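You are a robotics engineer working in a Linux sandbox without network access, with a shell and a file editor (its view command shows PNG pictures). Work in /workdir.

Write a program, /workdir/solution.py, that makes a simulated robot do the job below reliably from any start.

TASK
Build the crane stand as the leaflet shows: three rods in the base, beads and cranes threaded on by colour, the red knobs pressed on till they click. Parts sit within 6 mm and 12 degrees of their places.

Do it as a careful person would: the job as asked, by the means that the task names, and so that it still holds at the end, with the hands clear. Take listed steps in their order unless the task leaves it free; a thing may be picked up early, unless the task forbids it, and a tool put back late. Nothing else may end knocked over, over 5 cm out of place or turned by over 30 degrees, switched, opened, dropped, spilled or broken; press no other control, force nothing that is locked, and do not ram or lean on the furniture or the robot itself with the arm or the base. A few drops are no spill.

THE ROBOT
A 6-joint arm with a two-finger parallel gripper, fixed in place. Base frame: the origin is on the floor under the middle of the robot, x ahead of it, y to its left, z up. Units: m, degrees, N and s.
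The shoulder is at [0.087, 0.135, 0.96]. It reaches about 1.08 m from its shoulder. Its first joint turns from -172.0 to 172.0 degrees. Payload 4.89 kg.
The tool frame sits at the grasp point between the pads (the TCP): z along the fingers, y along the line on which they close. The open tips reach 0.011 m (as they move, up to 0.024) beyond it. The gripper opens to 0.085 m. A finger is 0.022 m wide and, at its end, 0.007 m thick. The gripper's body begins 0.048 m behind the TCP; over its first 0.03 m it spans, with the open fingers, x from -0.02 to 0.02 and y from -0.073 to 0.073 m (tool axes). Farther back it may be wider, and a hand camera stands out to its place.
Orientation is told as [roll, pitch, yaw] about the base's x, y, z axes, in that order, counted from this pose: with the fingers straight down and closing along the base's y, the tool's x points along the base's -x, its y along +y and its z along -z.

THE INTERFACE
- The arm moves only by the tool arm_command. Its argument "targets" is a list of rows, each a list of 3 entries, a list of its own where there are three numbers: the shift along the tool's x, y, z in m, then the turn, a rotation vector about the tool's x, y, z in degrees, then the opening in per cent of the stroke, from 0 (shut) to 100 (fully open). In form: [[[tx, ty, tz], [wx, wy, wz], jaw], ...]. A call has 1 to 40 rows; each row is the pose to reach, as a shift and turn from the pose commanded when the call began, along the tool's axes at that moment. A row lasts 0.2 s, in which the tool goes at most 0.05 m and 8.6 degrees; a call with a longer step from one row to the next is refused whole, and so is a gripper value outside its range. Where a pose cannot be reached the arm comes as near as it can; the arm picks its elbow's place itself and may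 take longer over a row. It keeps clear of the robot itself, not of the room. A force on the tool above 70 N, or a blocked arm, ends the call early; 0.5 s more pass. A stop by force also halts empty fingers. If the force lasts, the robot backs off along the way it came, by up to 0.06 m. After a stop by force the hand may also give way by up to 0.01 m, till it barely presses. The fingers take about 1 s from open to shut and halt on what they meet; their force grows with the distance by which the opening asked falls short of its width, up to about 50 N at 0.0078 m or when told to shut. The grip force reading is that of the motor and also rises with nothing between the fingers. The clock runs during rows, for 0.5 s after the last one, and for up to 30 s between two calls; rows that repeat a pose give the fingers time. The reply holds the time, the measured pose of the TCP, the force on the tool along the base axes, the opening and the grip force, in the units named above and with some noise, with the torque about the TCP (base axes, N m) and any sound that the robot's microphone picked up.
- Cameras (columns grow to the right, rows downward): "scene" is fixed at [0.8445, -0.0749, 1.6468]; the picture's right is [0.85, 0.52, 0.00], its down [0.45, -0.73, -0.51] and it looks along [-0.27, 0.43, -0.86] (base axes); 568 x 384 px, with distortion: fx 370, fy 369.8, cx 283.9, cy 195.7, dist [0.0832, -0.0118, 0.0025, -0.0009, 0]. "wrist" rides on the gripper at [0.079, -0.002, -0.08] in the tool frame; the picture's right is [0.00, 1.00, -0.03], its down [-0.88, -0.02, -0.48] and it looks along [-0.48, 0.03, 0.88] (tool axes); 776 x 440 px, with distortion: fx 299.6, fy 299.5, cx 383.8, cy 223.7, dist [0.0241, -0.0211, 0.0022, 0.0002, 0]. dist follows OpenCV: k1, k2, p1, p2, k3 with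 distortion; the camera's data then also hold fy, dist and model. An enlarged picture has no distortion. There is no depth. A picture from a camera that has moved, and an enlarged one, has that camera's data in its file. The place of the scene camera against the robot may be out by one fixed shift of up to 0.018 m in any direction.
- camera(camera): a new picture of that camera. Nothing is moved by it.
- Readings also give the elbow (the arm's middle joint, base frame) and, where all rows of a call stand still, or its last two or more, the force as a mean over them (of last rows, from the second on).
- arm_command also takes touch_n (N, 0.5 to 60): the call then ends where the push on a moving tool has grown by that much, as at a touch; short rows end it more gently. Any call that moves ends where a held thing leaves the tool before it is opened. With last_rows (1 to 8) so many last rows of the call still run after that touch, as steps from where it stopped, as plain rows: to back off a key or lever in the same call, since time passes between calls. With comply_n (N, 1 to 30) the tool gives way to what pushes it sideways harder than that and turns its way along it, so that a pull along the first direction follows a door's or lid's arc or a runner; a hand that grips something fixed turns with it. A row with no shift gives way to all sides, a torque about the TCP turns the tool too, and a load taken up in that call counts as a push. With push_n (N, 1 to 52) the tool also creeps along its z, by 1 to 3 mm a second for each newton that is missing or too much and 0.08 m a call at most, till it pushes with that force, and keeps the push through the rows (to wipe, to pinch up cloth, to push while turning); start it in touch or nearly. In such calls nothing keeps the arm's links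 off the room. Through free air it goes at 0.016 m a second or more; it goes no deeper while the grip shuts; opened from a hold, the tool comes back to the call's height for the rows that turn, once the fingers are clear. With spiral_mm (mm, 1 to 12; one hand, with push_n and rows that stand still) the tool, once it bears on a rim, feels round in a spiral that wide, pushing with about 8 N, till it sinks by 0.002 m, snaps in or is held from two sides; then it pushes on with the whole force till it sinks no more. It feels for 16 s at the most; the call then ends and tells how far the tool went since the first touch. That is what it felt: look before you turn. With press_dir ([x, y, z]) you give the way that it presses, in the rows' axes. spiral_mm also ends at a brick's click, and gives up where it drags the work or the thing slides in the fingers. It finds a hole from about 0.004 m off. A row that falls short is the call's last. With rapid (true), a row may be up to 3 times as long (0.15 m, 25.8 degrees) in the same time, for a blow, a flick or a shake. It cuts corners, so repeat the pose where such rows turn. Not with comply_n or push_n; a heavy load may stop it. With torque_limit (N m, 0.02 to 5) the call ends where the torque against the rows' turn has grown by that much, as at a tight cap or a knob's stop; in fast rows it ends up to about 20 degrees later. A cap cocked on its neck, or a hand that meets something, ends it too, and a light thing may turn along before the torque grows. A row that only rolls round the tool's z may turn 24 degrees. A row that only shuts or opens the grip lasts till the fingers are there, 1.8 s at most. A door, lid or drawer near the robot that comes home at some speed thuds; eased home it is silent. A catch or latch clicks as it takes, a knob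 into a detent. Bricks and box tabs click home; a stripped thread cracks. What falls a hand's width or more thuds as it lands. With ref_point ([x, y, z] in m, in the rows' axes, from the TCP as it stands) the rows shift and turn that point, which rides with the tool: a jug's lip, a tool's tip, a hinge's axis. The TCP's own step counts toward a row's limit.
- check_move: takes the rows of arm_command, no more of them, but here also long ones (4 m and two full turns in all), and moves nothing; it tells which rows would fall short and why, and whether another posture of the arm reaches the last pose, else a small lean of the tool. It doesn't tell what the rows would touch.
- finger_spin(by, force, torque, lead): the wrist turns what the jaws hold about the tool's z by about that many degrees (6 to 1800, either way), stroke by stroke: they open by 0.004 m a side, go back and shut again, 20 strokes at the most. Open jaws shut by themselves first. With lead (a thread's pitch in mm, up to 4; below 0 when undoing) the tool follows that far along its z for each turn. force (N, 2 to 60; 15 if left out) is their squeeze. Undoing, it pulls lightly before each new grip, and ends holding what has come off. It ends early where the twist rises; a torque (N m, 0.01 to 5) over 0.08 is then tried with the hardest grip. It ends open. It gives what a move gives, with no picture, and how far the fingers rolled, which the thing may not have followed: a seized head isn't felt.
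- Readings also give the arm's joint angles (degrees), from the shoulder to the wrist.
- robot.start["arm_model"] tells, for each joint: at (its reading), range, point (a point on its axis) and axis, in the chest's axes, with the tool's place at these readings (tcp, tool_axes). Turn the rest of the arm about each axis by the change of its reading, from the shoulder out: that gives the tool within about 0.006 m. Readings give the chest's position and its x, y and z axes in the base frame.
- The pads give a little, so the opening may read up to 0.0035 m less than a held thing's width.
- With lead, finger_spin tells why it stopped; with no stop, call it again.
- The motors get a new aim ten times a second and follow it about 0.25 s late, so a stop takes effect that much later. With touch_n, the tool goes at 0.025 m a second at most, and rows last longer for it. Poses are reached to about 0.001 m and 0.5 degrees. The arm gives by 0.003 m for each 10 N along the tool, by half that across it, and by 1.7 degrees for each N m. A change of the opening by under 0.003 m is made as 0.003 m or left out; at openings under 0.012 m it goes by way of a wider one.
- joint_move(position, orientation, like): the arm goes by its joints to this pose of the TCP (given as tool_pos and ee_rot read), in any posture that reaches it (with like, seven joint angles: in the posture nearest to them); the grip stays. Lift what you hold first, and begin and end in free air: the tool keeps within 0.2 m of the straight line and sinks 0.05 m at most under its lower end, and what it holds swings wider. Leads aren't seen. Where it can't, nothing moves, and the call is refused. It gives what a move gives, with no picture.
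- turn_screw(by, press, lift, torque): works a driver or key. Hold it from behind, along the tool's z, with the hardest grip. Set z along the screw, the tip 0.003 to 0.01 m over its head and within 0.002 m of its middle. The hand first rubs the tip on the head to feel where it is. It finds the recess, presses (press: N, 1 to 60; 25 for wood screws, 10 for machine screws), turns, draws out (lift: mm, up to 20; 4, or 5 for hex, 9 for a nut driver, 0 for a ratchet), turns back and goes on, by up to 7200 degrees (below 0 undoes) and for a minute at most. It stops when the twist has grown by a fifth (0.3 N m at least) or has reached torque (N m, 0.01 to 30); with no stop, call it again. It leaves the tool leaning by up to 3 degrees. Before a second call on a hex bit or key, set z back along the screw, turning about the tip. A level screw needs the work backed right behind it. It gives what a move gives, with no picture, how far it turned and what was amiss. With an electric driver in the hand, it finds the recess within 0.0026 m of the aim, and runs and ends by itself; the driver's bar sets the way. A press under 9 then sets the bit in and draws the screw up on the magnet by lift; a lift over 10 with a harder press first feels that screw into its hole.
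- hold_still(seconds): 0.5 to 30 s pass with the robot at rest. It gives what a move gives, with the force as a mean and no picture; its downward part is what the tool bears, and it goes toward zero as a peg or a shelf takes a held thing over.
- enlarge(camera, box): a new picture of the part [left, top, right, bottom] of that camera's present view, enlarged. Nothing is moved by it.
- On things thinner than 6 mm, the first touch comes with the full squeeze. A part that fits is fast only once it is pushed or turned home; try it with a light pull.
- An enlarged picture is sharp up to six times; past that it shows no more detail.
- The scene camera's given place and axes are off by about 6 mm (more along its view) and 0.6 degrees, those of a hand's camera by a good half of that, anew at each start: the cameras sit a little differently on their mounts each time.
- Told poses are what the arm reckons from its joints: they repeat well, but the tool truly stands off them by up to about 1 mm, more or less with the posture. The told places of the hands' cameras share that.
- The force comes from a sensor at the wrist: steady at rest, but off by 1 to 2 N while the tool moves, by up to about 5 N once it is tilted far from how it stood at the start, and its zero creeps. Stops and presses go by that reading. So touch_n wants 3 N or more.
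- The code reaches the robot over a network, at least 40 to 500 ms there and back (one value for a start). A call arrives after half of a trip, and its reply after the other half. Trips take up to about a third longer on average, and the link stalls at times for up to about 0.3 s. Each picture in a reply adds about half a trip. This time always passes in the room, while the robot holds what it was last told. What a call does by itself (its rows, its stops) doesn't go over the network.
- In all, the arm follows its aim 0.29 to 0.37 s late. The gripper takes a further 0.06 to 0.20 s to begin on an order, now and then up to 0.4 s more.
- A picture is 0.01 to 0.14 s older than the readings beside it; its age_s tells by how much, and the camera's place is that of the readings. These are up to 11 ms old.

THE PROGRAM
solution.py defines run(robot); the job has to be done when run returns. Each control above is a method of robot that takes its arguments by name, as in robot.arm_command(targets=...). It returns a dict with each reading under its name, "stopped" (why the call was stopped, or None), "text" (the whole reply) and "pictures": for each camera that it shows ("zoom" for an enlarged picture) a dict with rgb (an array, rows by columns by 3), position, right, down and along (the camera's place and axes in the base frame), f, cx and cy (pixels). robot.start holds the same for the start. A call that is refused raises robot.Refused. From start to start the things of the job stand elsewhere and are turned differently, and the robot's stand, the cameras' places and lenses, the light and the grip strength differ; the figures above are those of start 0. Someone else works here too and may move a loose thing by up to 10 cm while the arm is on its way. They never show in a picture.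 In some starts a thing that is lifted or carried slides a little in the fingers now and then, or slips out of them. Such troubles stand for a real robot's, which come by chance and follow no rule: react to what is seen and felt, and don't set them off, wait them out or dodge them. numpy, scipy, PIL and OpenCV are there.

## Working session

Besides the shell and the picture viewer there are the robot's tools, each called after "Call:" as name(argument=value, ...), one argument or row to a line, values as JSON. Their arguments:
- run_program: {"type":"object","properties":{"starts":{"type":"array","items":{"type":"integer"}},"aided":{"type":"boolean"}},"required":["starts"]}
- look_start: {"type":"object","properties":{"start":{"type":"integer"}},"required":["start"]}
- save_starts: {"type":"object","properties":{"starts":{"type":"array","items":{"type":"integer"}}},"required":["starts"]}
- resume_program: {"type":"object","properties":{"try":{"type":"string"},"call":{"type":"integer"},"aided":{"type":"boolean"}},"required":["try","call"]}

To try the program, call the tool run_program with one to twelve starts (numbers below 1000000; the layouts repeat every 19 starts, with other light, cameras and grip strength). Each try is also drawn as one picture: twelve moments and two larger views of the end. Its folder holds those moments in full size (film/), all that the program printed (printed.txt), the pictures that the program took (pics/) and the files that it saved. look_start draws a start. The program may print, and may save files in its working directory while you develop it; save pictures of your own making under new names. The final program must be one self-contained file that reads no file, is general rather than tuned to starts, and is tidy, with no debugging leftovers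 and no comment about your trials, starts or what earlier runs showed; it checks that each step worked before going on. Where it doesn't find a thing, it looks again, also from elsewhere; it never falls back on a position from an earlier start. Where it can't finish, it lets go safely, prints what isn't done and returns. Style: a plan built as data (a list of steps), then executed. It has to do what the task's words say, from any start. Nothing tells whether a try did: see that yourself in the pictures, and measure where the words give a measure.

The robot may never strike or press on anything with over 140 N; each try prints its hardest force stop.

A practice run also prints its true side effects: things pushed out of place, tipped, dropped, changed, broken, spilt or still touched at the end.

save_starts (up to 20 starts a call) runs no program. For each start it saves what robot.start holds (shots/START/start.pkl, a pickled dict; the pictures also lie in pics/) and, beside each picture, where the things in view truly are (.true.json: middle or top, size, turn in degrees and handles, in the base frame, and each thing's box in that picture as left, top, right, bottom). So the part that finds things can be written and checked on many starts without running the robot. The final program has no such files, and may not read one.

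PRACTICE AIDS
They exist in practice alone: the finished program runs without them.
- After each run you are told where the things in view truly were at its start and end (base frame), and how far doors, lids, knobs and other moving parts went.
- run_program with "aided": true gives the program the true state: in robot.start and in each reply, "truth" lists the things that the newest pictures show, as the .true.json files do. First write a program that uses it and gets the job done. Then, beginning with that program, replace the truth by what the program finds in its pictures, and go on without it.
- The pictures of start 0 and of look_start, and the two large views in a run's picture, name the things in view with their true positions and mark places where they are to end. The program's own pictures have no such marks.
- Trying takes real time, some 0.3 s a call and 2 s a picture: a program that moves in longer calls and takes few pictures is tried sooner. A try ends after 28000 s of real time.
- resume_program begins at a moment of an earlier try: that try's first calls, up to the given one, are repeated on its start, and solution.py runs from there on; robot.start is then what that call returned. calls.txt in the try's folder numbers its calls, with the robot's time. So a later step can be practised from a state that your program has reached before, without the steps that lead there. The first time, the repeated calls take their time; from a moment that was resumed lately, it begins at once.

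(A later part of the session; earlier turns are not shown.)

```bash
cd /workdir/runs/012_start0 && grep -v "take cost\|taken gap" printed.txt | head -120 | cut -c1-170; ls ov_* | tr '\n' ' '
```

```text
[5 1s] pads score 0.90/0.87 at [ 5.93  0.84 -2.94] lean 0.1 yaw 0.3 [-0.15 -0.01  0.28]
[17 3s] base score 0.99/0.98 at [602.39 393.17 767.07] lean 0.0 yaw 131.2 1.0483088259290028
[19 4s] colours ['red', 'yellow', 'blue', 'purple', 'orange', 'green']
[19 10s] register [0.6  0.39 0.75] rod0 bea6 kno3 rin3 peg0 red1 ora1 yel1 gre1 blu1 pur1
[25 19s] register [0.81 0.19 0.75] rod3 bea6 kno3 rin3 peg3 red1 ora1 yel1 gre1 blu1 pur1
[25 19s] STEP put the rod (left)
[30 19s]     shape score 0.82/0.80 at [834.53 297.09 894.07] lean 0.3 yaw 0.0 moved [-0.05  0.03  0.63]
[30 19s]   measure rod score 0.82/0.80 at [833.92 297.59 747.31] lean 0.3 yaw 0.0 moved [0.23 0.6  0.62]
[38 20s]     shape score 0.79/0.77 at [525.   482.15 767.19] lean 0.5 yaw -0.0 moved [-0.12  0.85  0.13]
[39 20s]   load True 0.90 [ 0.15  0.13 -0.  ] [-0.06  0.07  0.  ]
[41 20s]   lower True drop 0.0 vs seat [-0.21  0.07 -0.17] F [ 0.1 -0.2  2.6] q [ 34.  31.  89. 120.  90.   5.]
[45 20s]     shape score 0.86/0.86 at [525.51 482.17 894.04] lean 0.2 yaw -48.8 moved [0.51 0.02 0.  ]
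[45 20s] STEP put the rod (middle)
[50 20s]     shape score 0.78/0.72 at [880.79 264.25 893.99] lean 0.3 yaw 0.0 moved [-0.11  0.04  0.55]
[50 20s]   measure rod score 0.78/0.72 at [880.16 264.64 747.23] lean 0.3 yaw 0.0 moved [0.16 0.67 0.55]
[58 21s]     shape score 0.79/0.78 at [602.92 393.97 766.64] lean 0.5 yaw -0.0 moved [ 0.65 -0.06 -0.55]
[59 21s]   load True 0.90 [0.37 0.04 0.  ] [-0.02  0.17 -0.  ]
[61 21s]     ! stopped in row 15: the force on the tool changed by as much as was ask None [ 0.7 -0.2  1.1] [603.1 394.  885.9]
[61 21s]   lower True drop 0.0 vs seat [ 0.03 -0.01  0.71] F [ 0.7 -0.2  1.1] q [ 24.  31.  89. 120.  90.  -6.]
[65 21s]     shape score 0.85/0.85 at [603.31 393.9  893.48] lean 0.1 yaw -48.8 moved [ 0.39 -0.07  0.  ]
[65 21s] STEP put the rod (right)
[70 21s]     shape score 0.86/0.86 at [930.3  248.08 895.21] lean 0.3 yaw -0.0 moved [ 0.01 -0.01  1.77]
[70 21s]   measure rod score 0.86/0.86 at [930.53 248.74 748.45] lean 0.3 yaw -0.0 moved [0.21 0.22 1.76]
[78 22s]     shape score 0.75/0.74 at [680.66 305.24 767.12] lean 0.5 yaw 0.0 moved [ 0.48 -0.61  0.49]
[79 22s]   load True 0.90 [ 1.06  0.01 -0.19] [-0.   0.5  0. ]
[81 22s]     ! stopped in row 15: the force on the tool changed by as much as was ask None [ 0.8 -0.2  1.2] [679.  304.6 887.2]
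[81 22s]   lower True drop 0.0 vs seat [ 0.   -0.19  1.25] F [ 0.8 -0.2  1.2] q [ 15.  30.  95. 135.  90.   0.]
[85 22s]     shape score 0.90/0.90 at [680.77 305.16 893.97] lean 0.2 yaw -48.8 moved [ 0.1  -0.07  0.  ]
[85 22s] STEP put the bead (left)
[90 23s]   measure bead score 0.89/0.88 at [897.61 151.02 747.07] lean 0.0 yaw 0.0 moved [ 0.23  0.11 -0.35]
[98 23s]     shape score 0.79/0.74 at [524.97 482.27 895.04] lean 0.2 yaw -48.8 moved [-0.03  0.12  1.  ]
[99 23s]   load True 0.65 [-0.09 -0.01  0.01] [ 0.01 -0.31 -0.  ]
[101 23s]   lower True drop 47.2 vs seat [-0.56  0.56 47.96] F [ 0.8 -0.7  0.2] q [ 34.  33.  91. 124.  90.   5.]
[105 23s]   inplace bead 0.78/0.78 [-0.63 -0.49  0.  ] [0. 0. 0.]
[105 23s] STEP put the bead (middle)
[110 24s]   measure bead score 0.93/0.91 at [725.15 105.28 747.39] lean 0.0 yaw -0.0 moved [-0.04  0.19  0.05]
[118 24s]     shape score 0.80/0.73 at [602.87 393.95 894.07] lean 0.4 yaw -48.8 moved [-0.05 -0.02  0.58]
[119 24s]   load True 0.74 [ 0.06 -0.01  0.02] [0.02 0.11 0.  ]
[121 24s]   lower True drop 47.2 vs seat [-0.1  -0.16 47.95] F [ 0.2 -0.5  0.4] q [ 24.  33.  91. 124.  90.  -5.]
[125 24s]   inplace bead 0.69/0.69 [-0.23  0.12  0.  ] [0. 0. 0.]
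[125 24s] STEP put the bead (right)
[130 25s]   measure bead score 0.90/0.89 at [731.51 180.65 747.48] lean 0.0 yaw -0.0 moved [-0.08  0.41  0.12]
[138 25s]     shape score 0.82/0.78 at [680.75 305.13 894.55] lean 0.5 yaw -48.8 moved [ 0.09 -0.11  0.58]
[139 26s]   load True 0.48 [-0.49  0.   -0.  ] [-0.  -1.5  0. ]
[141 26s]   lower True drop 47.2 vs seat [-0.48 -0.23 47.58] F [ 0.6 -0.1  0.4] q [ 15.  36.  85. 120.  90.   0.]
[145 26s]   inplace bead 0.84/0.84 [-1.15  0.2   0.  ] [0. 0. 0.]
[145 26s] STEP put the red crane (left)
[150 28s]   measure red crane score 0.69/0.64 at [490.97 752.28 739.37] lean 0.8 yaw 53.6 moved [ 0.54  2.95 -1.46]
[158 29s]     shape score 0.85/0.81 at [525.41 482.13 893.86] lean 0.8 yaw -0.0 moved [ 0.44 -0.14 -1.18]
[159 29s]   load True 0.52 [ 0.61 -0.02  0.01] [0.05 1.1  0.08]
[161 29s]   lower True drop 11.9 vs seat [-0.07 -0.47 12.75] F [ 0.4 -0.3  0.4] q [ 35.  33.  91. 124.  91.  83.]
[165 29s]   inplace red crane 0.70/0.70 [ 1.59 -0.44  0.02] [-0.27 -1.08  0.53]
[165 29s] STEP put the yellow crane (middle)
[170 32s]   measure yellow crane score 0.80/0.78 at [361.37 570.28 747.64] lean 0.4 yaw 47.1 moved [-0.2   0.87 -0.17]
[178 33s]     shape score 0.65/0.57 at [602.72 393.95 895.  ] lean 0.5 yaw 0.0 moved [-0.15  0.    0.94]
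[179 33s]   load True 0.65 [ 0.62  0.03 -0.  ] [-0.06  1.16  0.01]
[181 33s]   lower True drop 11.9 vs seat [ 0.32  0.24 12.18] F [ 0.6 -0.1  0.4] q [ 25.  33.  91. 125.  91.  73.]
[185 33s]   inplace yellow crane 0.82/0.82 [ 0.55 -0.98  0.01] [-0.35 -0.37  0.85]
[185 33s] STEP put the blue crane (right)
[190 36s]   measure blue crane score 0.81/0.77 at [273.34 651.69 748.06] lean 0.4 yaw 47.2 moved [-0.53  1.36  0.19]
[198 38s]     shape score 0.86/0.85 at [680.99 304.79 894.56] lean 0.8 yaw 0.0 moved [ 0.23 -0.34  0.02]
[199 38s]   load True 0.62 [ 0.47 -0.    0.01] [0.05 0.82 7.22]
[201 38s]   lower True drop 11.9 vs seat [ 0.51 -0.64 12.34] F [ 0.2 -0.5  0.1] q [ 15.  36.  87. 123.  91.  57.]
[205 38s]   inplace blue crane 0.82/0.82 [0.78 0.04 0.  ] [-0.54 -0.32 -1.2 ]
[205 38s] STEP put the bead (left)
[210 38s]   measure bead score 0.91/0.91 at [784.63 220.76 746.99] lean 0.0 yaw 0.0 moved [ 0.    0.31 -0.39]
[218 39s]     shape score 0.83/0.83 at [524.78 482.13 895.14] lean 0.5 yaw -0.0 moved [-0.63  0.    1.29]
[219 39s]   load True 0.70 [ 0.1  -0.01  0.02] [ 0.04  0.24 -0.  ]
[221 39s]   lower True drop 0.0 vs seat [ 0.41 -0.4   0.43] F [0.6 0.  0.3] q [ 34.  32.  91. 123.  90.   5.]
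[225 39s]   inplace bead 0.74/0.74 [-0.45 -0.11  0.  ] [0. 0. 0.]
[225 39s] STEP put the bead (middle)
[230 40s]   measure bead None moved None
[237 48s] register [0.8  0.14 0.75] rod0 bea2 kno3 rin3 peg5 red0 ora1 yel0 gre1 blu0 pur1
put the bead (middle): it is not where it was seen
[242 49s]   measure bead score 0.88/0.84 at [814.33 105.21 746.74] lean 0.0 yaw -0.0 moved [-0.08  0.21 -0.51]
[250 49s]     shape score 0.83/0.83 at [602.71 393.8  894.5 ] lean 0.3 yaw -0.0 moved [-0.01 -0.15 -0.5 ]
[251 49s]   load True 0.75 [-0.17 -0.   -0.01] [ 0.01 -0.46 -0.  ]
[253 49s]   lower True drop 0.0 vs seat [ 0.42 -0.1   0.85] F [ 0.3 -0.2  0. ] q [ 24.  33.  90. 123.  90.  -6.]
[257 49s]   inplace bead 0.73/0.73 [ 0.2  -0.22  0.  ] [0. 0. 0.]
[257 49s] STEP put the bead (right)
[262 50s]   measure bead score 0.92/0.91 at [716.39 100.66 747.11] lean 0.0 yaw -0.0 moved [ 0.08  0.2  -0.24]
[270 50s]     shape score 0.80/0.74 at [680.57 304.93 894.64] lean 0.6 yaw -0.0 moved [-0.42  0.14  0.07]
[271 50s]   load True 0.66 [-0.23  0.    0.01] [ 0.   -0.75  0.  ]
[273 50s]   lower True drop 0.0 vs seat [ 0.34 -0.03 -0.04] F [ 0.3 -0.4  0.2] q [ 15.  36.  86. 120.  90.   0.]
[277 50s]   inplace bead 0.74/0.74 [-0.17 -0.03  0.  ] [0. 0. 0.]
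[277 50s] STEP put the purple crane (left)
[282 52s]   measure purple crane score 0.81/0.81 at [430.69 645.15 747.76] lean 0.5 yaw 47.3 moved [-0.27  1.59 -0.06]
[287 52s]     ! stopped in row 15: the held thing left the tool; the commanded pose is None [-0.3  0.2 -0.2] [491.9 575.  952.9]
[294 54s] register [0.49 0.57 0.75] rod0 bea0 kno3 rin3 peg9 red0 ora1 yel0 gre1 blu0 pur1*
put the purple crane (left): it slipped out of the fingers
[299 55s]   measure purple crane score 0.85/0.83 at [516.21 537.18 744.63] lean 33.9 yaw 12.6 moved [ 0.44 -0.04  0.05]
[308 55s]     shape score 0.78/0.75 at [524.82 482.23 893.91] lean 0.3 yaw 0.0 moved [ 0.04  0.1  -1.23]
[309 55s]   load True 0.57 [ 1.14 -0.02 -0.  ] [ 0.04  2.14 -0.56]
[311 55s]   lower True drop 0.0 vs seat [ 0.27 -0.    1.59] F [ 0.5 -0.9  2.7] q [ 34.  30.  89. 119.  88. -97.]
[315 55s]   inplace purple crane 0.78/0.78 [-0.67  0.02  0.  ] [0.55 0.55 0.1 ]
[315 55s] STEP put the orange crane (middle)
[320 56s]   measure orange crane score 0.76/0.76 at [292.41 495.72 747.41] lean 0.9 yaw 47.1 moved [-0.01  0.56 -0.22]
[328 57s]     shape score 0.83/0.82 at [603.59 392.88 892.37] lean 0.0 yaw -0.0 moved [ 0.88 -0.92 -2.13]
[329 57s]   load True 0.50 [ 1.15  0.01 -0.01] [-0.    2.16 -0.21]
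[331 57s]   lower True drop 0.0 vs seat [ 0.23 -0.25  2.44] F [ 0.5 -0.2  4.6] q [ 25.  30.  89. 120.  92.  74.]
[335 57s]   inplace orange crane 0.63/0.63 [ 0.21 -0.15  0.  ] [-0.41 -0.36 -0.83]
[335 57s] STEP put the green crane (right)
[340 58s]   measure green crane score 0.78/0.77 at [204.45 576.91 747.7 ] lean 0.6 yaw 47.3 moved [-0.44  0.89  0.06]
[348 59s]     shape score 0.82/0.81 at [680.89 304.6  894.14] lean 0.3 yaw 0.0 moved [ 0.32 -0.33 -0.49]
[349 59s]   load True 0.60 [ 0.9   0.05 -0.  ] [-0.07  1.66  0.27]
[351 59s]   lower True drop 0.0 vs seat [0.17 0.87 0.85] F [-0.1 -0.3  0.8] q [ 16.  32.  85. 118.  91.  64.]
[355 59s]   inplace green crane 0.72/0.72 [-0.6   0.28 -0.  ] [-0.75 -0.01  0.  ]
[355 59s] STEP put the knob (left)
[360 59s]   measure knob score 0.93/0.92 at [679.94 137.44 745.88] lean 0.0 yaw 0.0 moved [-0.03  0.15 -0.53]
[365 60s]     ! stopped in row 9: the held thing left the tool; the commanded pose is  None [ 0.3 -0.7 -0.4] [634.9 176.8 867.5]
[372 65s] register [0.63 0.18 0.75] rod0 bea0 kno3 rin3 peg10 red0 ora0 yel0 gre0 blu0 pur0
put the knob (left): it slipped out of the fingers
[377 65s]   measure knob score 0.93/0.89 at [841.87 120.64 745.46] lean 0.0 yaw -0.0 moved [ 0.77  0.2  -0.78]
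[385 66s]   inplace purple crane 0.82/0.79 [-0.25 -0.14  1.14] [-0.11 -0.16 -0.09]
[385 66s]     shape score 0.75/0.67 at [525.25 482.38 894.28] lean 0.2 yaw 0.0 moved [ 0.73  0.24 -0.76]
[386 66s]   load True 0.73 [-0.05  0.    0.  ] [-0.   -0.17 -0.  ]
[388 66s]   lower True drop 0.0 vs seat [ 0.4   0.42 -0.76] F [ 0.2 -0.5  0.2] q [ 34.  29.  87. 115.  90.   5.]
[392 66s]   inplace knob 0.90/0.90 [-0.85  0.39 -0.  ] [0. 0. 0.]
[392 66s] STEP press the knob (left)
[400 66s]     !  snap [ 0.3 -0.3 16.4] [525.7 482.4 929.2]
ov_019_reg.jpg ov_025_reg.jpg ov_030_m_rod.jpg ov_030_shape.jpg ov_038_shape.jpg ov_039_load.jpg ov_045_shape.jpg ov_050_m_rod.jpg ov_050_shape.jpg ov_058_shape.jpg ov_059_load.jpg ov_065_shape.jpg ov_070_m_rod.jpg ov_070_shape.jpg ov_078_shape.jpg ov_079_load.jpg ov_085_shape.jpg ov_090_m_bead.jpg ov_098_shape.jpg ov_099_load.jpg ov_105_in_bead.jpg ov_110_m_bead.jpg ov_118_shape.jpg ov_119_load.jpg ov_125_in_bead.jpg ov_130_m_bead.jpg ov_138_shape.jpg ov_139_load.jpg ov_145_in_bead.jpg ov_150_m_red_crane.jpg ov_158_shape.jpg ov_159_load.jpg ov_165_in_red_crane.jpg ov_170_m_yellow_crane.jpg ov_178_shape.jpg ov_179_load.jpg ov_185_in_yellow_crane.jpg ov_190_m_blue_crane.jpg ov_198_shape.jpg ov_199_load.jpg ov_205_in_blue_crane.jpg ov_210_m_bead.jpg ov_218_shape.jpg ov_219_load.jpg ov_225_in_bead.jpg ov_230_m_bead.jpg ov_237_reg.jpg ov_242_m_bead.jpg ov_250_shape.jpg ov_251_load.jpg ov_257_in_bead.jpg ov_262_m_bead.jpg ov_270_shape.jpg ov_271_load.jpg ov_277_in_bead.jpg ov_282_m_purple_crane.jpg ov_294_reg.jpg ov_299_m_purple_crane.jpg ov_308_shape.jpg ov_309_load.jpg ov_315_in_purple_crane.jpg ov_320_m_orange_crane.jpg ov_328_shape.jpg ov_329_load.jpg ov_335_in_orange_crane.jpg ov_340_m_green_crane.jpg ov_348_shape.jpg ov_349_load.jpg ov_355_in_green_crane.jpg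 ov_360_m_knob.jpg ov_372_reg.jpg ov_377_m_knob.jpg ov_385_in_purple_crane.jpg ov_385_shape.jpg ov_386_load.jpg ov_392_in_knob.jpg ov_407_m_knob.jpg ov_415_in_orange_crane.jpg ov_415_shape.jpg ov_416_load.jpg ov_422_in_knob.jpg 
```

View /workdir/runs/012_start0/film.png

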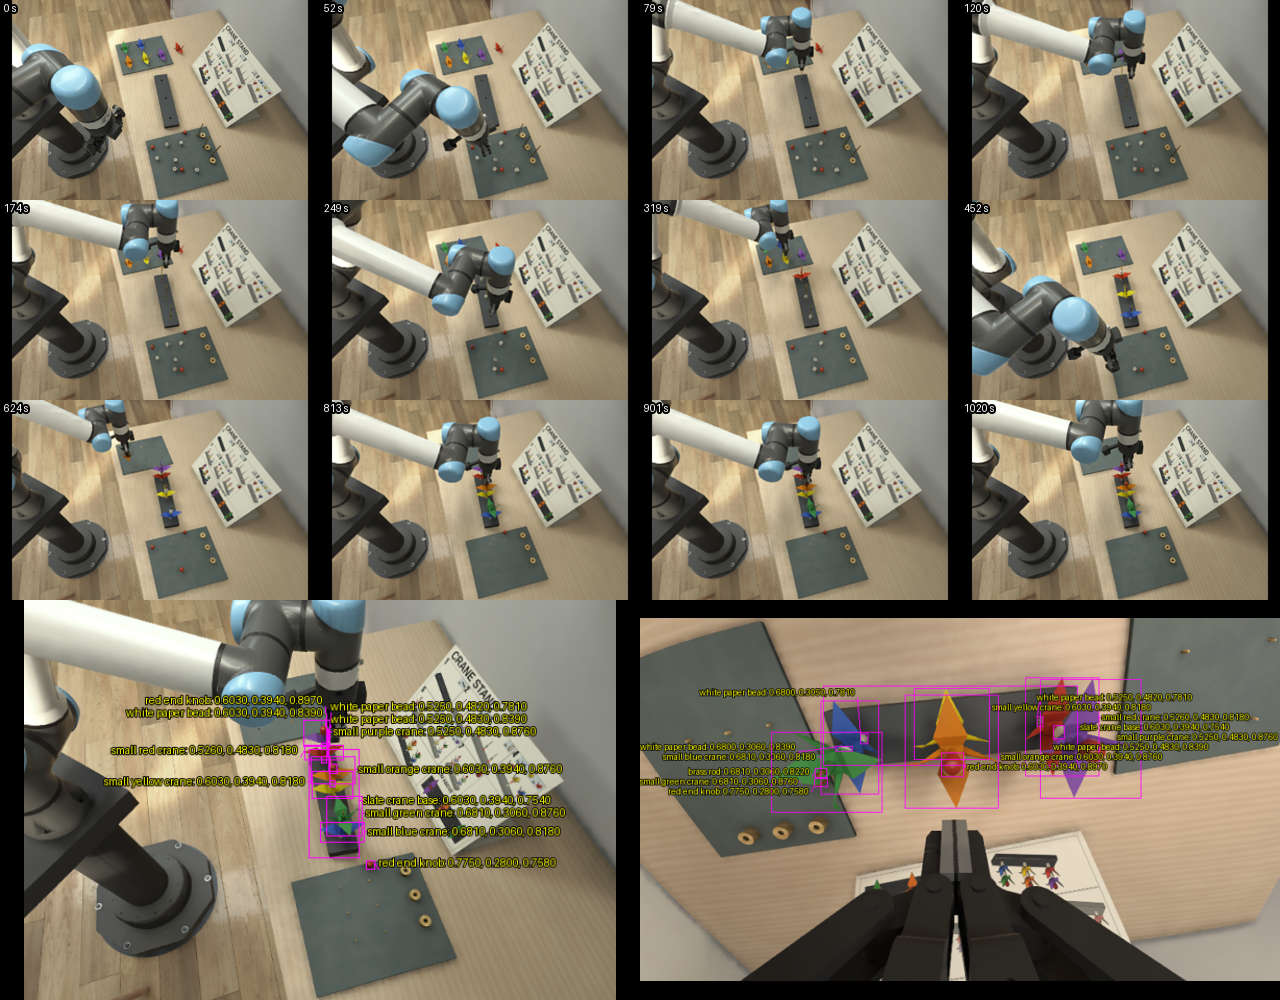

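```bash
cd /workdir && ls && wc -l src/*.py dev/*.py
```

```text
build.sh
dev
my
pics
runs
shots
solution.py
src
start0
   117 src/a_geom.py
   163 src/b_shapes.py
   256 src/c_vision.py
   135 src/d_survey.py
   157 src/e_parts.py
   179 src/f_arm.py
   166 src/g_bench.py
   143 src/h_plan.py
   190 src/i_scout.py
   250 src/j_job.py
    57 dev/arm1.py
    19 dev/e1.py
    21 dev/e2.py
    46 dev/e3.py
    28 dev/e4.py
    21 dev/e5.py
    22 dev/e6.py
    23 dev/e7.py
    60 dev/lib0.py
    91 dev/trace.py
  2144 total
```

```bash
cd /workdir && cat src/a_geom.py src/b_shapes.py src/c_vision.py
```

```text
"""Builds the crane stand that the leaflet shows.

The wrist camera finds the base and the parts and reads the cranes' colours off
the leaflet. The job is then written down as a list of steps, and each step is
carried out and checked before the next one begins.
"""
import itertools
from dataclasses import dataclass
from functools import cached_property, lru_cache

import cv2
import numpy as np
from scipy.optimize import linear_sum_assignment
from scipy.spatial.transform import Rotation

MM = 0.001
X_AXIS, Y_AXIS, UP = np.eye(3)


class Setback(Exception):
    """An attempt went wrong in a way that a new attempt may put right."""


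class Slipped(Setback):
    """The held part has left the fingers."""


class CannotFinish(Exception):
    """The job cannot be carried on."""


# ---------------------------------------------------------------- geometry

def norm(v):
    return np.linalg.norm(v, axis=-1)


def unit(v):
    v = np.asarray(v, float)
    return v / np.maximum(norm(v), 1e-12)[..., None]


def ramp(value, zero_at, one_at):
    return np.clip((value - zero_at) / (one_at - zero_at), 0, 1)


def wrap(degrees):
    return (degrees + 180.0) % 360.0 - 180.0


def bearing(v):
    return np.degrees(np.arctan2(v[..., 1], v[..., 0]))


def heading(degrees):
    a = np.radians(degrees)
    return np.stack([np.cos(a), np.sin(a), np.zeros_like(a)], -1)


def angle_between(a, b):
    return np.degrees(np.arccos(np.clip(np.sum(unit(a) * unit(b), -1), -1, 1)))


def pose(position=(0, 0, 0), axes=None):
    """A 4 x 4 matrix for a place and an orientation."""
    T = np.eye(4)
    T[:3, 3] = position
    if axes is not None:
        T[:3, :3] = axes
    return T


def turn(axis, degrees):
    return pose(axes=Rotation.from_rotvec(unit(axis) * np.radians(degrees)).as_matrix())


def inverse(T):
    return pose(-T[:3, :3].T @ T[:3, 3], T[:3, :3].T)


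def apply(T, points):
    return np.asarray(points, float) @ T[:3, :3].T + T[:3, 3]


def shifted(T, offset):
    return pose(T[:3, 3] + offset, T[:3, :3])


def swing(a, b):
    """The smallest rotation (3 x 3) that takes direction a to direction b."""
    axis = np.cross(a, b)
    if norm(axis) < 1e-9:
        axis = np.cross(a, [0.36, 0.48, 0.8])
    return turn(axis, angle_between(a, b))[:3, :3]


def turn_vector(R):
    return Rotation.from_matrix(R).as_rotvec(degrees=True)


def line_points(a, b, spacing):
    a, b = np.asarray(a, float), np.asarray(b, float)
    return np.linspace(a, b, int(np.ceil(norm(b - a) / spacing)) + 1)


def meet_rays(origins, directions):
    """The point nearest to a set of rays."""
    across = np.eye(3) - directions[:, :, None] * directions[:, None, :]
    return np.linalg.solve(across.sum(0) + 1e-9 * np.eye(3),
                           np.einsum("nij,nj->i", across, origins))


def hand_axes(camera_side, tilt=0.0):
    """Fingers down, camera toward a bearing; a positive tilt lifts the camera."""
    return (turn(UP, camera_side) @ turn(X_AXIS, 180) @ turn(Y_AXIS, tilt))[:3, :3]


# ---------------------------------------------------------------- shapes
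# Sizes are in mm at scale 1; the kit's true scale is measured on the base.

BASE_SIZE = (300.0, 70.3, 26.6)
HOLE_PITCH, HOLE_DEPTH = 111.8, 19.0
LENGTH = {"rod": 140.0, "bead": 24.7, "crane": 30.0, "knob": 19.7, "ring": 15.0, "peg": 8.0}
GRIP_WIDTH = {"rod": 3.6, "bead": 15.0, "crane": 10.7, "knob": 17.0, "ring": 24.0, "peg": 4.0}
FOOT_LENGTH, MAT_THICKNESS = 19.0, 7.5
KNOB_SET_DEPTH, KNOB_HOME_DEPTH = 7.5, 9.5
PROFILES = {
    "rod": [(0, 0), (3.0, 0), (3.8, 1), (3.8, FOOT_LENGTH), (1.8, FOOT_LENGTH),
            (1.8, 138.2), (0.9, 140), (0, 140)],
    "bead": [(2.4, 0.9), (3.3, 0), (6, 0), (7.5, 6.2), (7.5, 18.5), (6, 24.7),
             (3.3, 24.7), (2.4, 23.8), (2.4, 0.9)],
    "knob": [(0, 0), (6.4, 0), (8.5, 5), (8.5, 14.7), (6.4, 19.7), (0, 19.7)],
    "ring": [(4.2, 0), (12, 0), (12, 15), (5, 15), (4.2, 14), (4.2, 0)],
    "peg": [(0, 0), (2, 0), (2, 7.4), (1.4, 8), (0, 8)],
}
CRANE_HUES = {"red": 0.0, "orange": 26.0, "yellow": 52.0, "green": 120.0,
              "blue": 218.0, "purple": 276.0}
BRASS_HUE = 42.0
# On the leaflet: the sheet's corners, and the lower, the upper and the top-view cranes.
SHEET = ((-310, -46), (113, 258))
DRAWN_CRANES = np.array([(-235, 15), (-199, 5), (-162, -4), (-235, 32), (-199, 23), (-162, 13),
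                         (-68, 14), (0, 14), (68, 14)])


class Shape:
    """A triangle mesh that tells which of its edges a camera sees."""

    def __init__(self, triangles_mm, scale=1.0):
        corners = np.round(np.asarray(triangles_mm, float), 4)
        area = norm(np.cross(corners[:, 1] - corners[:, 0], corners[:, 2] - corners[:, 0]))
        self.triangles = corners[area > 1e-6] * MM * scale
        self.vertices, index = np.unique(self.triangles.reshape(-1, 3), axis=0,
                                         return_inverse=True)
        flanks = {}
        for a, b, c in index.reshape(-1, 3).tolist():
            for i, j, k in ((a, b, c), (b, c, a), (c, a, b)):
                flanks.setdefault((min(i, j), max(i, j)), []).append(k)
        self.edges = self.vertices[[[i, j, k[0], k[-1]] for (i, j), k in flanks.items()]]
        a, b, c, d = self.edges.transpose(1, 0, 2)
        self.sharp = angle_between(np.cross(b - a, c - a), np.cross(d - a, b - a)) > 35

    def hides(self, eye, points, slack=0.4 * MM):
        """Which of the points lie behind the mesh as seen from the eye."""
        a, b, c = (self.triangles - eye).transpose(1, 0, 2)
        volume = np.sum(np.cross(a, b) * c, 1)
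        rays = unit(points - eye)
        u, v, w = (rays @ (np.cross(p, q).T * np.sign(volume))
                   for p, q in ((a, b), (b, c), (c, a)))
        behind = (u + v + w) * (norm(points - eye) - slack)[:, None] > np.abs(volume)
        return ((u >= 0) & (v >= 0) & (w >= 0) & behind).any(1)

    def outline(self, eye, count):
        """Points on the visible edges, the directions across them (into the
        shape), and whether each lies on the rim against the background."""
        a, b, c, d = (self.edges - eye).transpose(1, 0, 2)
        across = unit(np.cross(a, b))
        across *= np.where(np.sum(across * c, 1) < 0, -1, 1)[:, None]
        contour = np.sum(across * d, 1) > 0
        length = np.cumsum(norm(unit(a) - unit(b)) * (contour | self.sharp))
        marks = (np.arange(count) + 0.5) / count * length[-1]
        edge = np.searchsorted(length, marks)
        share = (length[edge] - marks) / np.diff(length, prepend=0)[edge]
        points = eye + a[edge] + share[:, None] * (b[edge] - a[edge])
        seen = ~self.hides(eye, points)
        points, across = points[seen], across[edge][seen]
        return points, across, ~self.hides(eye, points - 0.3 * MM * across, slack=-1.0)

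    def surface(self, spacing):
        """Points spread over the mesh."""
        clouds = []
        for a, b, c in self.triangles:
            n = int(np.ceil(max(norm(b - a), norm(c - a), norm(c - b)) / spacing))
            u, v = np.mgrid[:n + 1, :n + 1].reshape(2, -1, 1) / n
            clouds.append((a + u * (b - a) + v * (c - a))[(u + v)[:, 0] < 1.001])
        cloud = np.vstack([self.vertices] + clouds)
        return cloud[np.unique(np.round(cloud / spacing), axis=0, return_index=True)[1]]


def quad(a, b, c, d):
    return [[a, b, c], [a, c, d]]


def lathe(profile, centre=(0, 0, 0), sides=36):
    spokes = heading(np.arange(sides + 1) * 360 / sides)
    rings = [centre + r * spokes + z * UP for r, z in profile]
    return [t for low, high in zip(rings, rings[1:]) for k in range(sides)
            for t in quad(low[k], low[k + 1], high[k + 1], high[k])]


def cuboid(low, high):
    c = list(itertools.product(*zip(low, high)))
    faces = ((0, 1, 3, 2), (4, 5, 7, 6), (0, 1, 5, 4), (2, 3, 7, 6), (0, 2, 6, 4), (1, 3, 7, 5))
    return [t for face in faces for t in quad(*(c[k] for k in face))]


def crane_mesh():
    """Origin at the lower end of the tube, head toward +x."""
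    mesh = lathe([(5.35, 13), (5.35, 30), (3.3, 30), (2.4, 29.1), (2.4, 13)], sides=24)
    for y in (1, -1):
        wing_tip = (0, 51.1 * y, 25.7)
        mesh.append([(-14.9, 17 * y, 18.6), (14.9, 17 * y, 18.6), wing_tip])
        mesh += quad((-10.6, 6.8 * y, 10.8), (10.6, 6.8 * y, 10.8),
                     (14.9, 17 * y, 18.6), (-14.9, 17 * y, 18.6))
        mesh += quad((-10.6, 6.8 * y, 10.8), (10.6, 6.8 * y, 10.8),
                     (6.5, 6.8 * y, 0), (-6.5, 6.8 * y, 0))
        mesh.append([(-10.6, 6.8 * y, 10.8), (10.6, 6.8 * y, 10.8), (0, 0, 14)])
        for x, end in ((1, (30.5, 0, 38.8)), (-1, (-38.3, 0, 44.8))):
            root, flank = (10.6 * x, 6.8 * y, 10.8), (11.5 * x, 4.2 * y, 8.5)
            nape, knee, heel = (10.6 * x, 0, 13), (17.2 * x, 0, 5.1), (6.5 * x, 6.8 * y, 0)
            mesh += [[root, nape, (0, 0, 14)], [root, nape, flank], [root, flank, heel],
                     [heel, flank, knee], [nape, flank, end], [knee, flank, end]]
    return mesh + [[(30.5, 0, 38.8), (40.6, 0, 31.5), (28.5, 0, 34.5)]]


def base_mesh():
    """Origin in the middle of the top face, length along x."""
    length, width, height = BASE_SIZE
    return cuboid((-length / 2, -width / 2, -height), (length / 2, width / 2, 0))


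def rod_end_mesh(length):
    """The upper end of a rod, with the origin at its tip."""
    return lathe([(1.8, -length), (1.8, -1.8), (0.9, 0), (0, 0)], sides=16)


def sheet_mesh():
    (left, bottom), (right, top) = SHEET
    return quad((left, bottom, 0), (right, bottom, 0), (right, top, 0), (left, top, 0))


def hole_mesh():
    return lathe([(5.35, 0), (4, -1.35), (4, -HOLE_DEPTH)])


def finger_reach(gap):
    """How far the fingertips stand out beyond the TCP at this opening (m)."""
    return 0.024 - 0.057 * (1 - np.sqrt(1 - (gap / 0.114 - 0.1045) ** 2))


FINGERTIP_BOXES = [0, 1, 4, 5]


def finger_boxes(gap):
    """Boxes (mm, tool frame) round each pad, the finger's back and its links."""
    h, t = gap / 2 / MM, finger_reach(gap) / MM
    boxes = np.array([[(-11, h, t - 37.5), (11, h + 7.5, t)],
                      [(-8, h + 7, t - 42), (8, h + 16.5, t - 6)],
                      [(-20, h + 2, t - 60), (20, h + 34, t - 40)],
                      [(-20, min(h + 2, 14), -78), (20, 60 + 0.31 * h, t - 56)]])
    return np.concatenate([boxes, np.sort(boxes * (1, -1, 1), axis=1)])


def pad_mesh(gap):
    """The grey sides of both pads, which the wrist camera faces."""
    inner, end = gap / 2 / MM + 1.45, finger_reach(gap) / MM - 2.2
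    return [t for y in (1, -1) for t in quad(
        (11, inner * y, end), (11, (inner + 5.1) * y, end),
        (11, (inner + 5.1) * y, end - 34.3), (11, inner * y, end - 34.3))]


# ---------------------------------------------------------------- pictures

@lru_cache(maxsize=64)
def finger_shape(gap):
    return Shape([t for low, high in finger_boxes(gap) for t in cuboid(low - 0.3, high + 0.3)])


class Picture:
    """A wrist picture without distortion, and where camera and hand stood."""

    def __init__(self, shot, camera, hand, gap, cast=(1, 1, 1)):
        self.rgb, self.f = shot["rgb"], shot["f"]
        self.centre = np.array([shot["cx"], shot["cy"]])
        if "dist" in shot:
            lens = np.array([[self.f, 0, shot["cx"]], [0, shot["fy"], shot["cy"]], [0, 0, 1]])
            square = lens.copy()
            square[1, 1] = self.f
            maps = cv2.initUndistortRectifyMap(lens, np.array(shot["dist"], float), None, square,
                                               self.rgb.shape[1::-1], cv2.CV_32FC1)
            self.rgb = cv2.remap(self.rgb, *maps, cv2.INTER_CUBIC, borderMode=cv2.BORDER_REPLICATE)
        self.size = np.array(self.rgb.shape[1::-1])
        self.camera, self.hand, self.gap, self.cast = camera, hand, gap, np.float32(cast)
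        self.smooth = cv2.GaussianBlur(self.rgb.astype(np.float32), (0, 0), 1.0) / self.cast
        self.fingers = finger_shape(round(gap, 4))

    def coarse(self, point, pixels_per_mm):
        """This picture with no more than the given detail at a point."""
        factor = int(round(self.pixels_per_metre(point) * MM / pixels_per_mm))
        if factor < 2:
            return self
        width, height = self.size // factor
        rgb = cv2.resize(self.rgb[:height * factor, :width * factor], (width, height),
                         interpolation=cv2.INTER_AREA)
        cx, cy = (self.centre + 0.5) / factor - 0.5
        return Picture({"rgb": rgb, "f": self.f / factor, "cx": cx, "cy": cy},
                       self.camera, self.hand, self.gap, self.cast)

    @property
    def eye(self):
        return self.camera[:3, 3]

    def project(self, points):
        p = apply(inverse(self.camera), points)
        return self.centre + self.f * p[..., :2] / np.maximum(p[..., 2:], 1e-3)

    def rays(self, pixels):
        flat = (np.asarray(pixels, float) - self.centre) / self.f
        return unit(np.insert(flat, 2, 1, axis=-1)) @ self.camera[:3, :3].T

    def on_level(self, pixels, height):
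        rays = self.rays(pixels)
        return self.eye + rays * (height - self.eye[2]) / np.minimum(rays[..., 2:], -1e-3)

    def pixels_per_metre(self, point):
        return self.f / max(apply(inverse(self.camera), point)[2], 0.02)

    def frames(self, pixels, margin=2):
        return ((pixels >= margin) & (pixels < self.size - 1 - margin)).all(-1)

    def shows(self, points, margin=2):
        """Which points are in the picture and not behind a finger."""
        points = np.atleast_2d(points)
        return self.frames(self.project(points), margin) & ~self.fingers.hides(
            apply(inverse(self.hand), self.eye), apply(inverse(self.hand), points))

    def silhouette(self, shape, place):
        mask = np.zeros(self.rgb.shape[:2], np.uint8)
        for corners in np.clip(self.project(apply(place, shape.triangles)), -8000, 8000):
            cv2.fillConvexPoly(mask, np.round(corners).astype(np.int32), 1)
        return mask

    @cached_property
    def clear(self):
        """1 where no finger is in the way."""
        hidden = cv2.dilate(self.silhouette(self.fingers, self.hand), np.ones((7, 7)))
        return 1 - hidden.astype(np.float32)

    @cached_property
    def shade(self):
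        """Log brightness, counted from the picture's median."""
        shade = np.log(self.smooth.mean(2) + 8)
        return shade - np.median(shade[self.clear > 0])

    @cached_property
    def hsv(self):
        return cv2.split(cv2.cvtColor(self.smooth, cv2.COLOR_RGB2HSV))

    def likeness(self, hue, spread=14.0, printed=False):
        """How much each pixel looks like a strong colour of this hue, 0 to 1.

        Warm hues lie close together and near to that of wood, so they are judged more strictly.
        """
        h, s, v = self.hsv
        warm = hue < 90
        palest = 0.25 if printed else 0.5 if warm else 0.35
        off = np.abs(wrap(h - hue)) / (spread if warm else 2 * spread)
        return ramp(off, 1.33, 0.67) * ramp(s, palest, palest + 0.2) * ramp(v, 15, 30)


def sample(image, pixels):
    """The image's values at these (sub)pixels."""
    flat = np.asarray(pixels, np.float32).reshape(-1, 2)
    grid = np.resize(flat, (len(flat) // 1024 + 1, 1024, 2))
    values = cv2.remap(image, grid, None, cv2.INTER_LINEAR, borderMode=cv2.BORDER_REPLICATE)
    values = values.reshape((-1,) + image.shape[2:])[:len(flat)]
    return values.reshape(np.shape(pixels)[:-1] + image.shape[2:])


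# ---------------------------------------------------------------- fitting shapes to pictures

@dataclass
class Fit:
    """A fitted place; the share of the shape's edges that was seen, in all and in the worst picture."""
    place: np.ndarray
    score: float
    worst: float = 0.0
    scale: float = 1.0


class Match:
    """The edges of one shape, laid over one picture; others are (shape, place) in its way."""

    def __init__(self, shape, picture, hue=None, others=()):
        self.shape, self.picture, self.others = shape, picture, others
        self.colour = None if hue is None else picture.likeness(hue, 20.0)
        self.points = self.pixels = self.normals = self.rim = None

    def lay(self, place, count=260):
        picture = self.picture
        points, across, rim = self.shape.outline(
            apply(np.linalg.inv(place), picture.eye), count)
        world = apply(place, points)
        keep = self.visible(world)
        self.points, self.rim = points[keep], rim[keep]
        self.pixels = picture.project(world[keep])
        along = np.cross(across[keep] @ place[:3, :3].T, unit(world[keep] - picture.eye))
        self.normals = unit(picture.project(world[keep] + MM * along) - self.pixels) @ [[0, 1], [-1, 0]]

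    def visible(self, points):
        keep = self.picture.shows(points)
        for shape, place in self.others:
            local = inverse(place)
            keep &= ~shape.hides(apply(local, self.picture.eye), apply(local, points))
        return keep

    def strength(self, pixels):
        """Edge contrast at pixels (points by tries), raw and as a merit from 0 to 1."""
        normals, image = self.normals[:, None], self.picture.smooth
        tangents = normals[..., ::-1] * (1, -1)
        contrast = norm(sample(image, pixels + normals) - sample(image, pixels - normals))
        askew = norm(sample(image, pixels + tangents) - sample(image, pixels - tangents))
        clean = np.maximum(contrast - askew, 0)
        merit = clean / (clean + 10)
        if self.colour is not None:
            rise = sample(self.colour, pixels + 3 * normals) - sample(self.colour, pixels - 4 * normals)
            merit *= np.where(self.rim[:, None], 0.45 + 0.55 * np.clip(2 * rise, -0.5, 1), 1)
        return contrast, merit

    def snap(self, reach):
        """Each point's offset to the likeliest edge across it, and that edge's merit."""
        offsets = np.arange(-int(reach) - 1, int(reach) + 2)
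        contrast, merit = self.strength(
            self.pixels[:, None] + offsets[:, None] * self.normals[:, None])
        left, mid, right = contrast[:, :-2], contrast[:, 1:-1], contrast[:, 2:]
        merit = merit[:, 1:-1] * ((mid >= left) & (mid > right))
        pick = (np.arange(len(merit)),
                np.argmax(merit * np.exp(-0.7 * (offsets[1:-1] / reach) ** 2), 1))
        fraction = (right - left) / np.maximum(2 * (2 * mid - left - right), 1e-6)
        return offsets[1:-1][pick[1]] + np.clip(fraction[pick], -1, 1), merit[pick]


def scan(matches, guess, reach, step):
    """The guess, shifted within a box (half sizes in m) to where most of its edges are seen."""
    ticks = [np.arange(-round(r / step), round(r / step) + 1) * step for r in np.broadcast_to(reach, 3)]
    offsets = np.stack(np.meshgrid(*ticks), -1).reshape(-1, 3)
    merit = -norm(offsets)
    for match in matches:
        match.lay(guess, 70)
        if len(match.points):
            points = apply(guess, match.points)[:, None] + offsets
            merit = merit + match.strength(match.picture.project(points))[1].sum(0)
    return shifted(guess, offsets[np.argmax(merit)])


def refine(matches, guess, shift_sd, turn_sd, reaches=(10, 5, 3, 2), frame=None, scale_sd=0.0):
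    """Moves a shape from a guessed place until its edges lie on the pictures' edges.

    shift_sd (m) and turn_sd (degrees) say how far off the guess may be along and
    about the axes of `frame`, which by default are the base's, at the shape's origin.
    """
    frame = pose(guess[:3, 3]) if frame is None else frame
    spread = np.r_[np.broadcast_to(shift_sd, 3), np.radians(np.broadcast_to(turn_sd, 3)), scale_sd]
    local, state = inverse(frame) @ guess, np.zeros(7)

    def moved():
        x = state * spread
        return pose(x[:3], Rotation.from_rotvec(x[3:6]).as_matrix() * (1 + x[6])) @ local

    for reach in reaches:
        planes = []
        for match in matches:
            match.lay(frame @ moved())
            if len(match.points) < 8:
                continue
            offset, merit = match.snap(reach)
            picture, found = match.picture, match.pixels + offset[:, None] * match.normals
            normal = unit(np.cross(picture.rays(found),
                                   picture.rays(found + match.normals[:, ::-1] * (1, -1))))
            depth = apply(inverse(picture.camera) @ frame @ moved(), match.points)[:, 2:]
            normal = normal @ frame[:3, :3] * picture.f / depth
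            planes.append((match.points, normal, normal @ apply(inverse(frame), picture.eye), merit))
        if not planes:
            return Fit(guess, 0.0)
        points, normal, level, merit = (np.concatenate(column) for column in zip(*planes))
        for softness in (reach, reach / 2, reach / 4, reach / 4):
            at = apply(moved(), points)
            miss, lever = np.sum(normal * at, 1) - level, at - (state * spread)[:3]
            slope = np.c_[normal, np.cross(lever, normal), np.sum(lever * normal, 1)] * spread
            weighted = slope.T * merit ** 2 / (1 + (miss / softness) ** 2) ** 2
            state -= np.linalg.solve(weighted @ slope + np.eye(7), weighted @ miss + state)
    place, scale = frame @ moved(), 1 + state[6] * scale_sd
    hits = np.minimum(2 * merit, 1) * (np.abs(miss) < 1.5)
    worst = min(part.mean() for part in np.split(hits, np.cumsum([len(p[0]) for p in planes])[:-1]))
    return Fit(pose(place[:3, 3], place[:3, :3] / scale), hits.mean(), worst, scale)


class PadMatch(Match):
    """The pads' light sides against the dark fingers."""

    def __init__(self, picture):
        super().__init__(Shape(pad_mesh(picture.gap)), picture)

    def visible(self, points):
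        return self.picture.frames(self.picture.project(points))

    def strength(self, pixels):
        contrast, merit = super().strength(pixels)
        step, image = 1.5 * self.normals[:, None], self.picture.smooth
        rise = (sample(image, pixels + step) - sample(image, pixels - step)).sum(-1)
        return contrast, merit * np.where(rise > 0, 1, 0.2)


def fit_pads(pictures):
    """Where the pads are seen, in pictures whose camera is given in the tool frame."""
    rough = [PadMatch(picture.coarse(np.zeros(3), 1.3)) for picture in pictures]
    guess = refine(rough, scan(rough, pose(), 13 * MM, MM), 3 * MM, 0, (3, 2)).place
    return refine([PadMatch(picture) for picture in pictures], guess, 3 * MM, 0.15, (6, 4, 3, 2))


def colour_cast(picture, pads):
    """The colour in which the grey pads appear, as a factor for each channel."""
    middles = np.reshape(pad_mesh(picture.gap), (-1, 3, 3)).mean(1) * MM
    grey = sample(cv2.blur(picture.smooth, (7, 7)), picture.project(apply(pads, middles))).mean(0)
    return grey / grey.mean()
```

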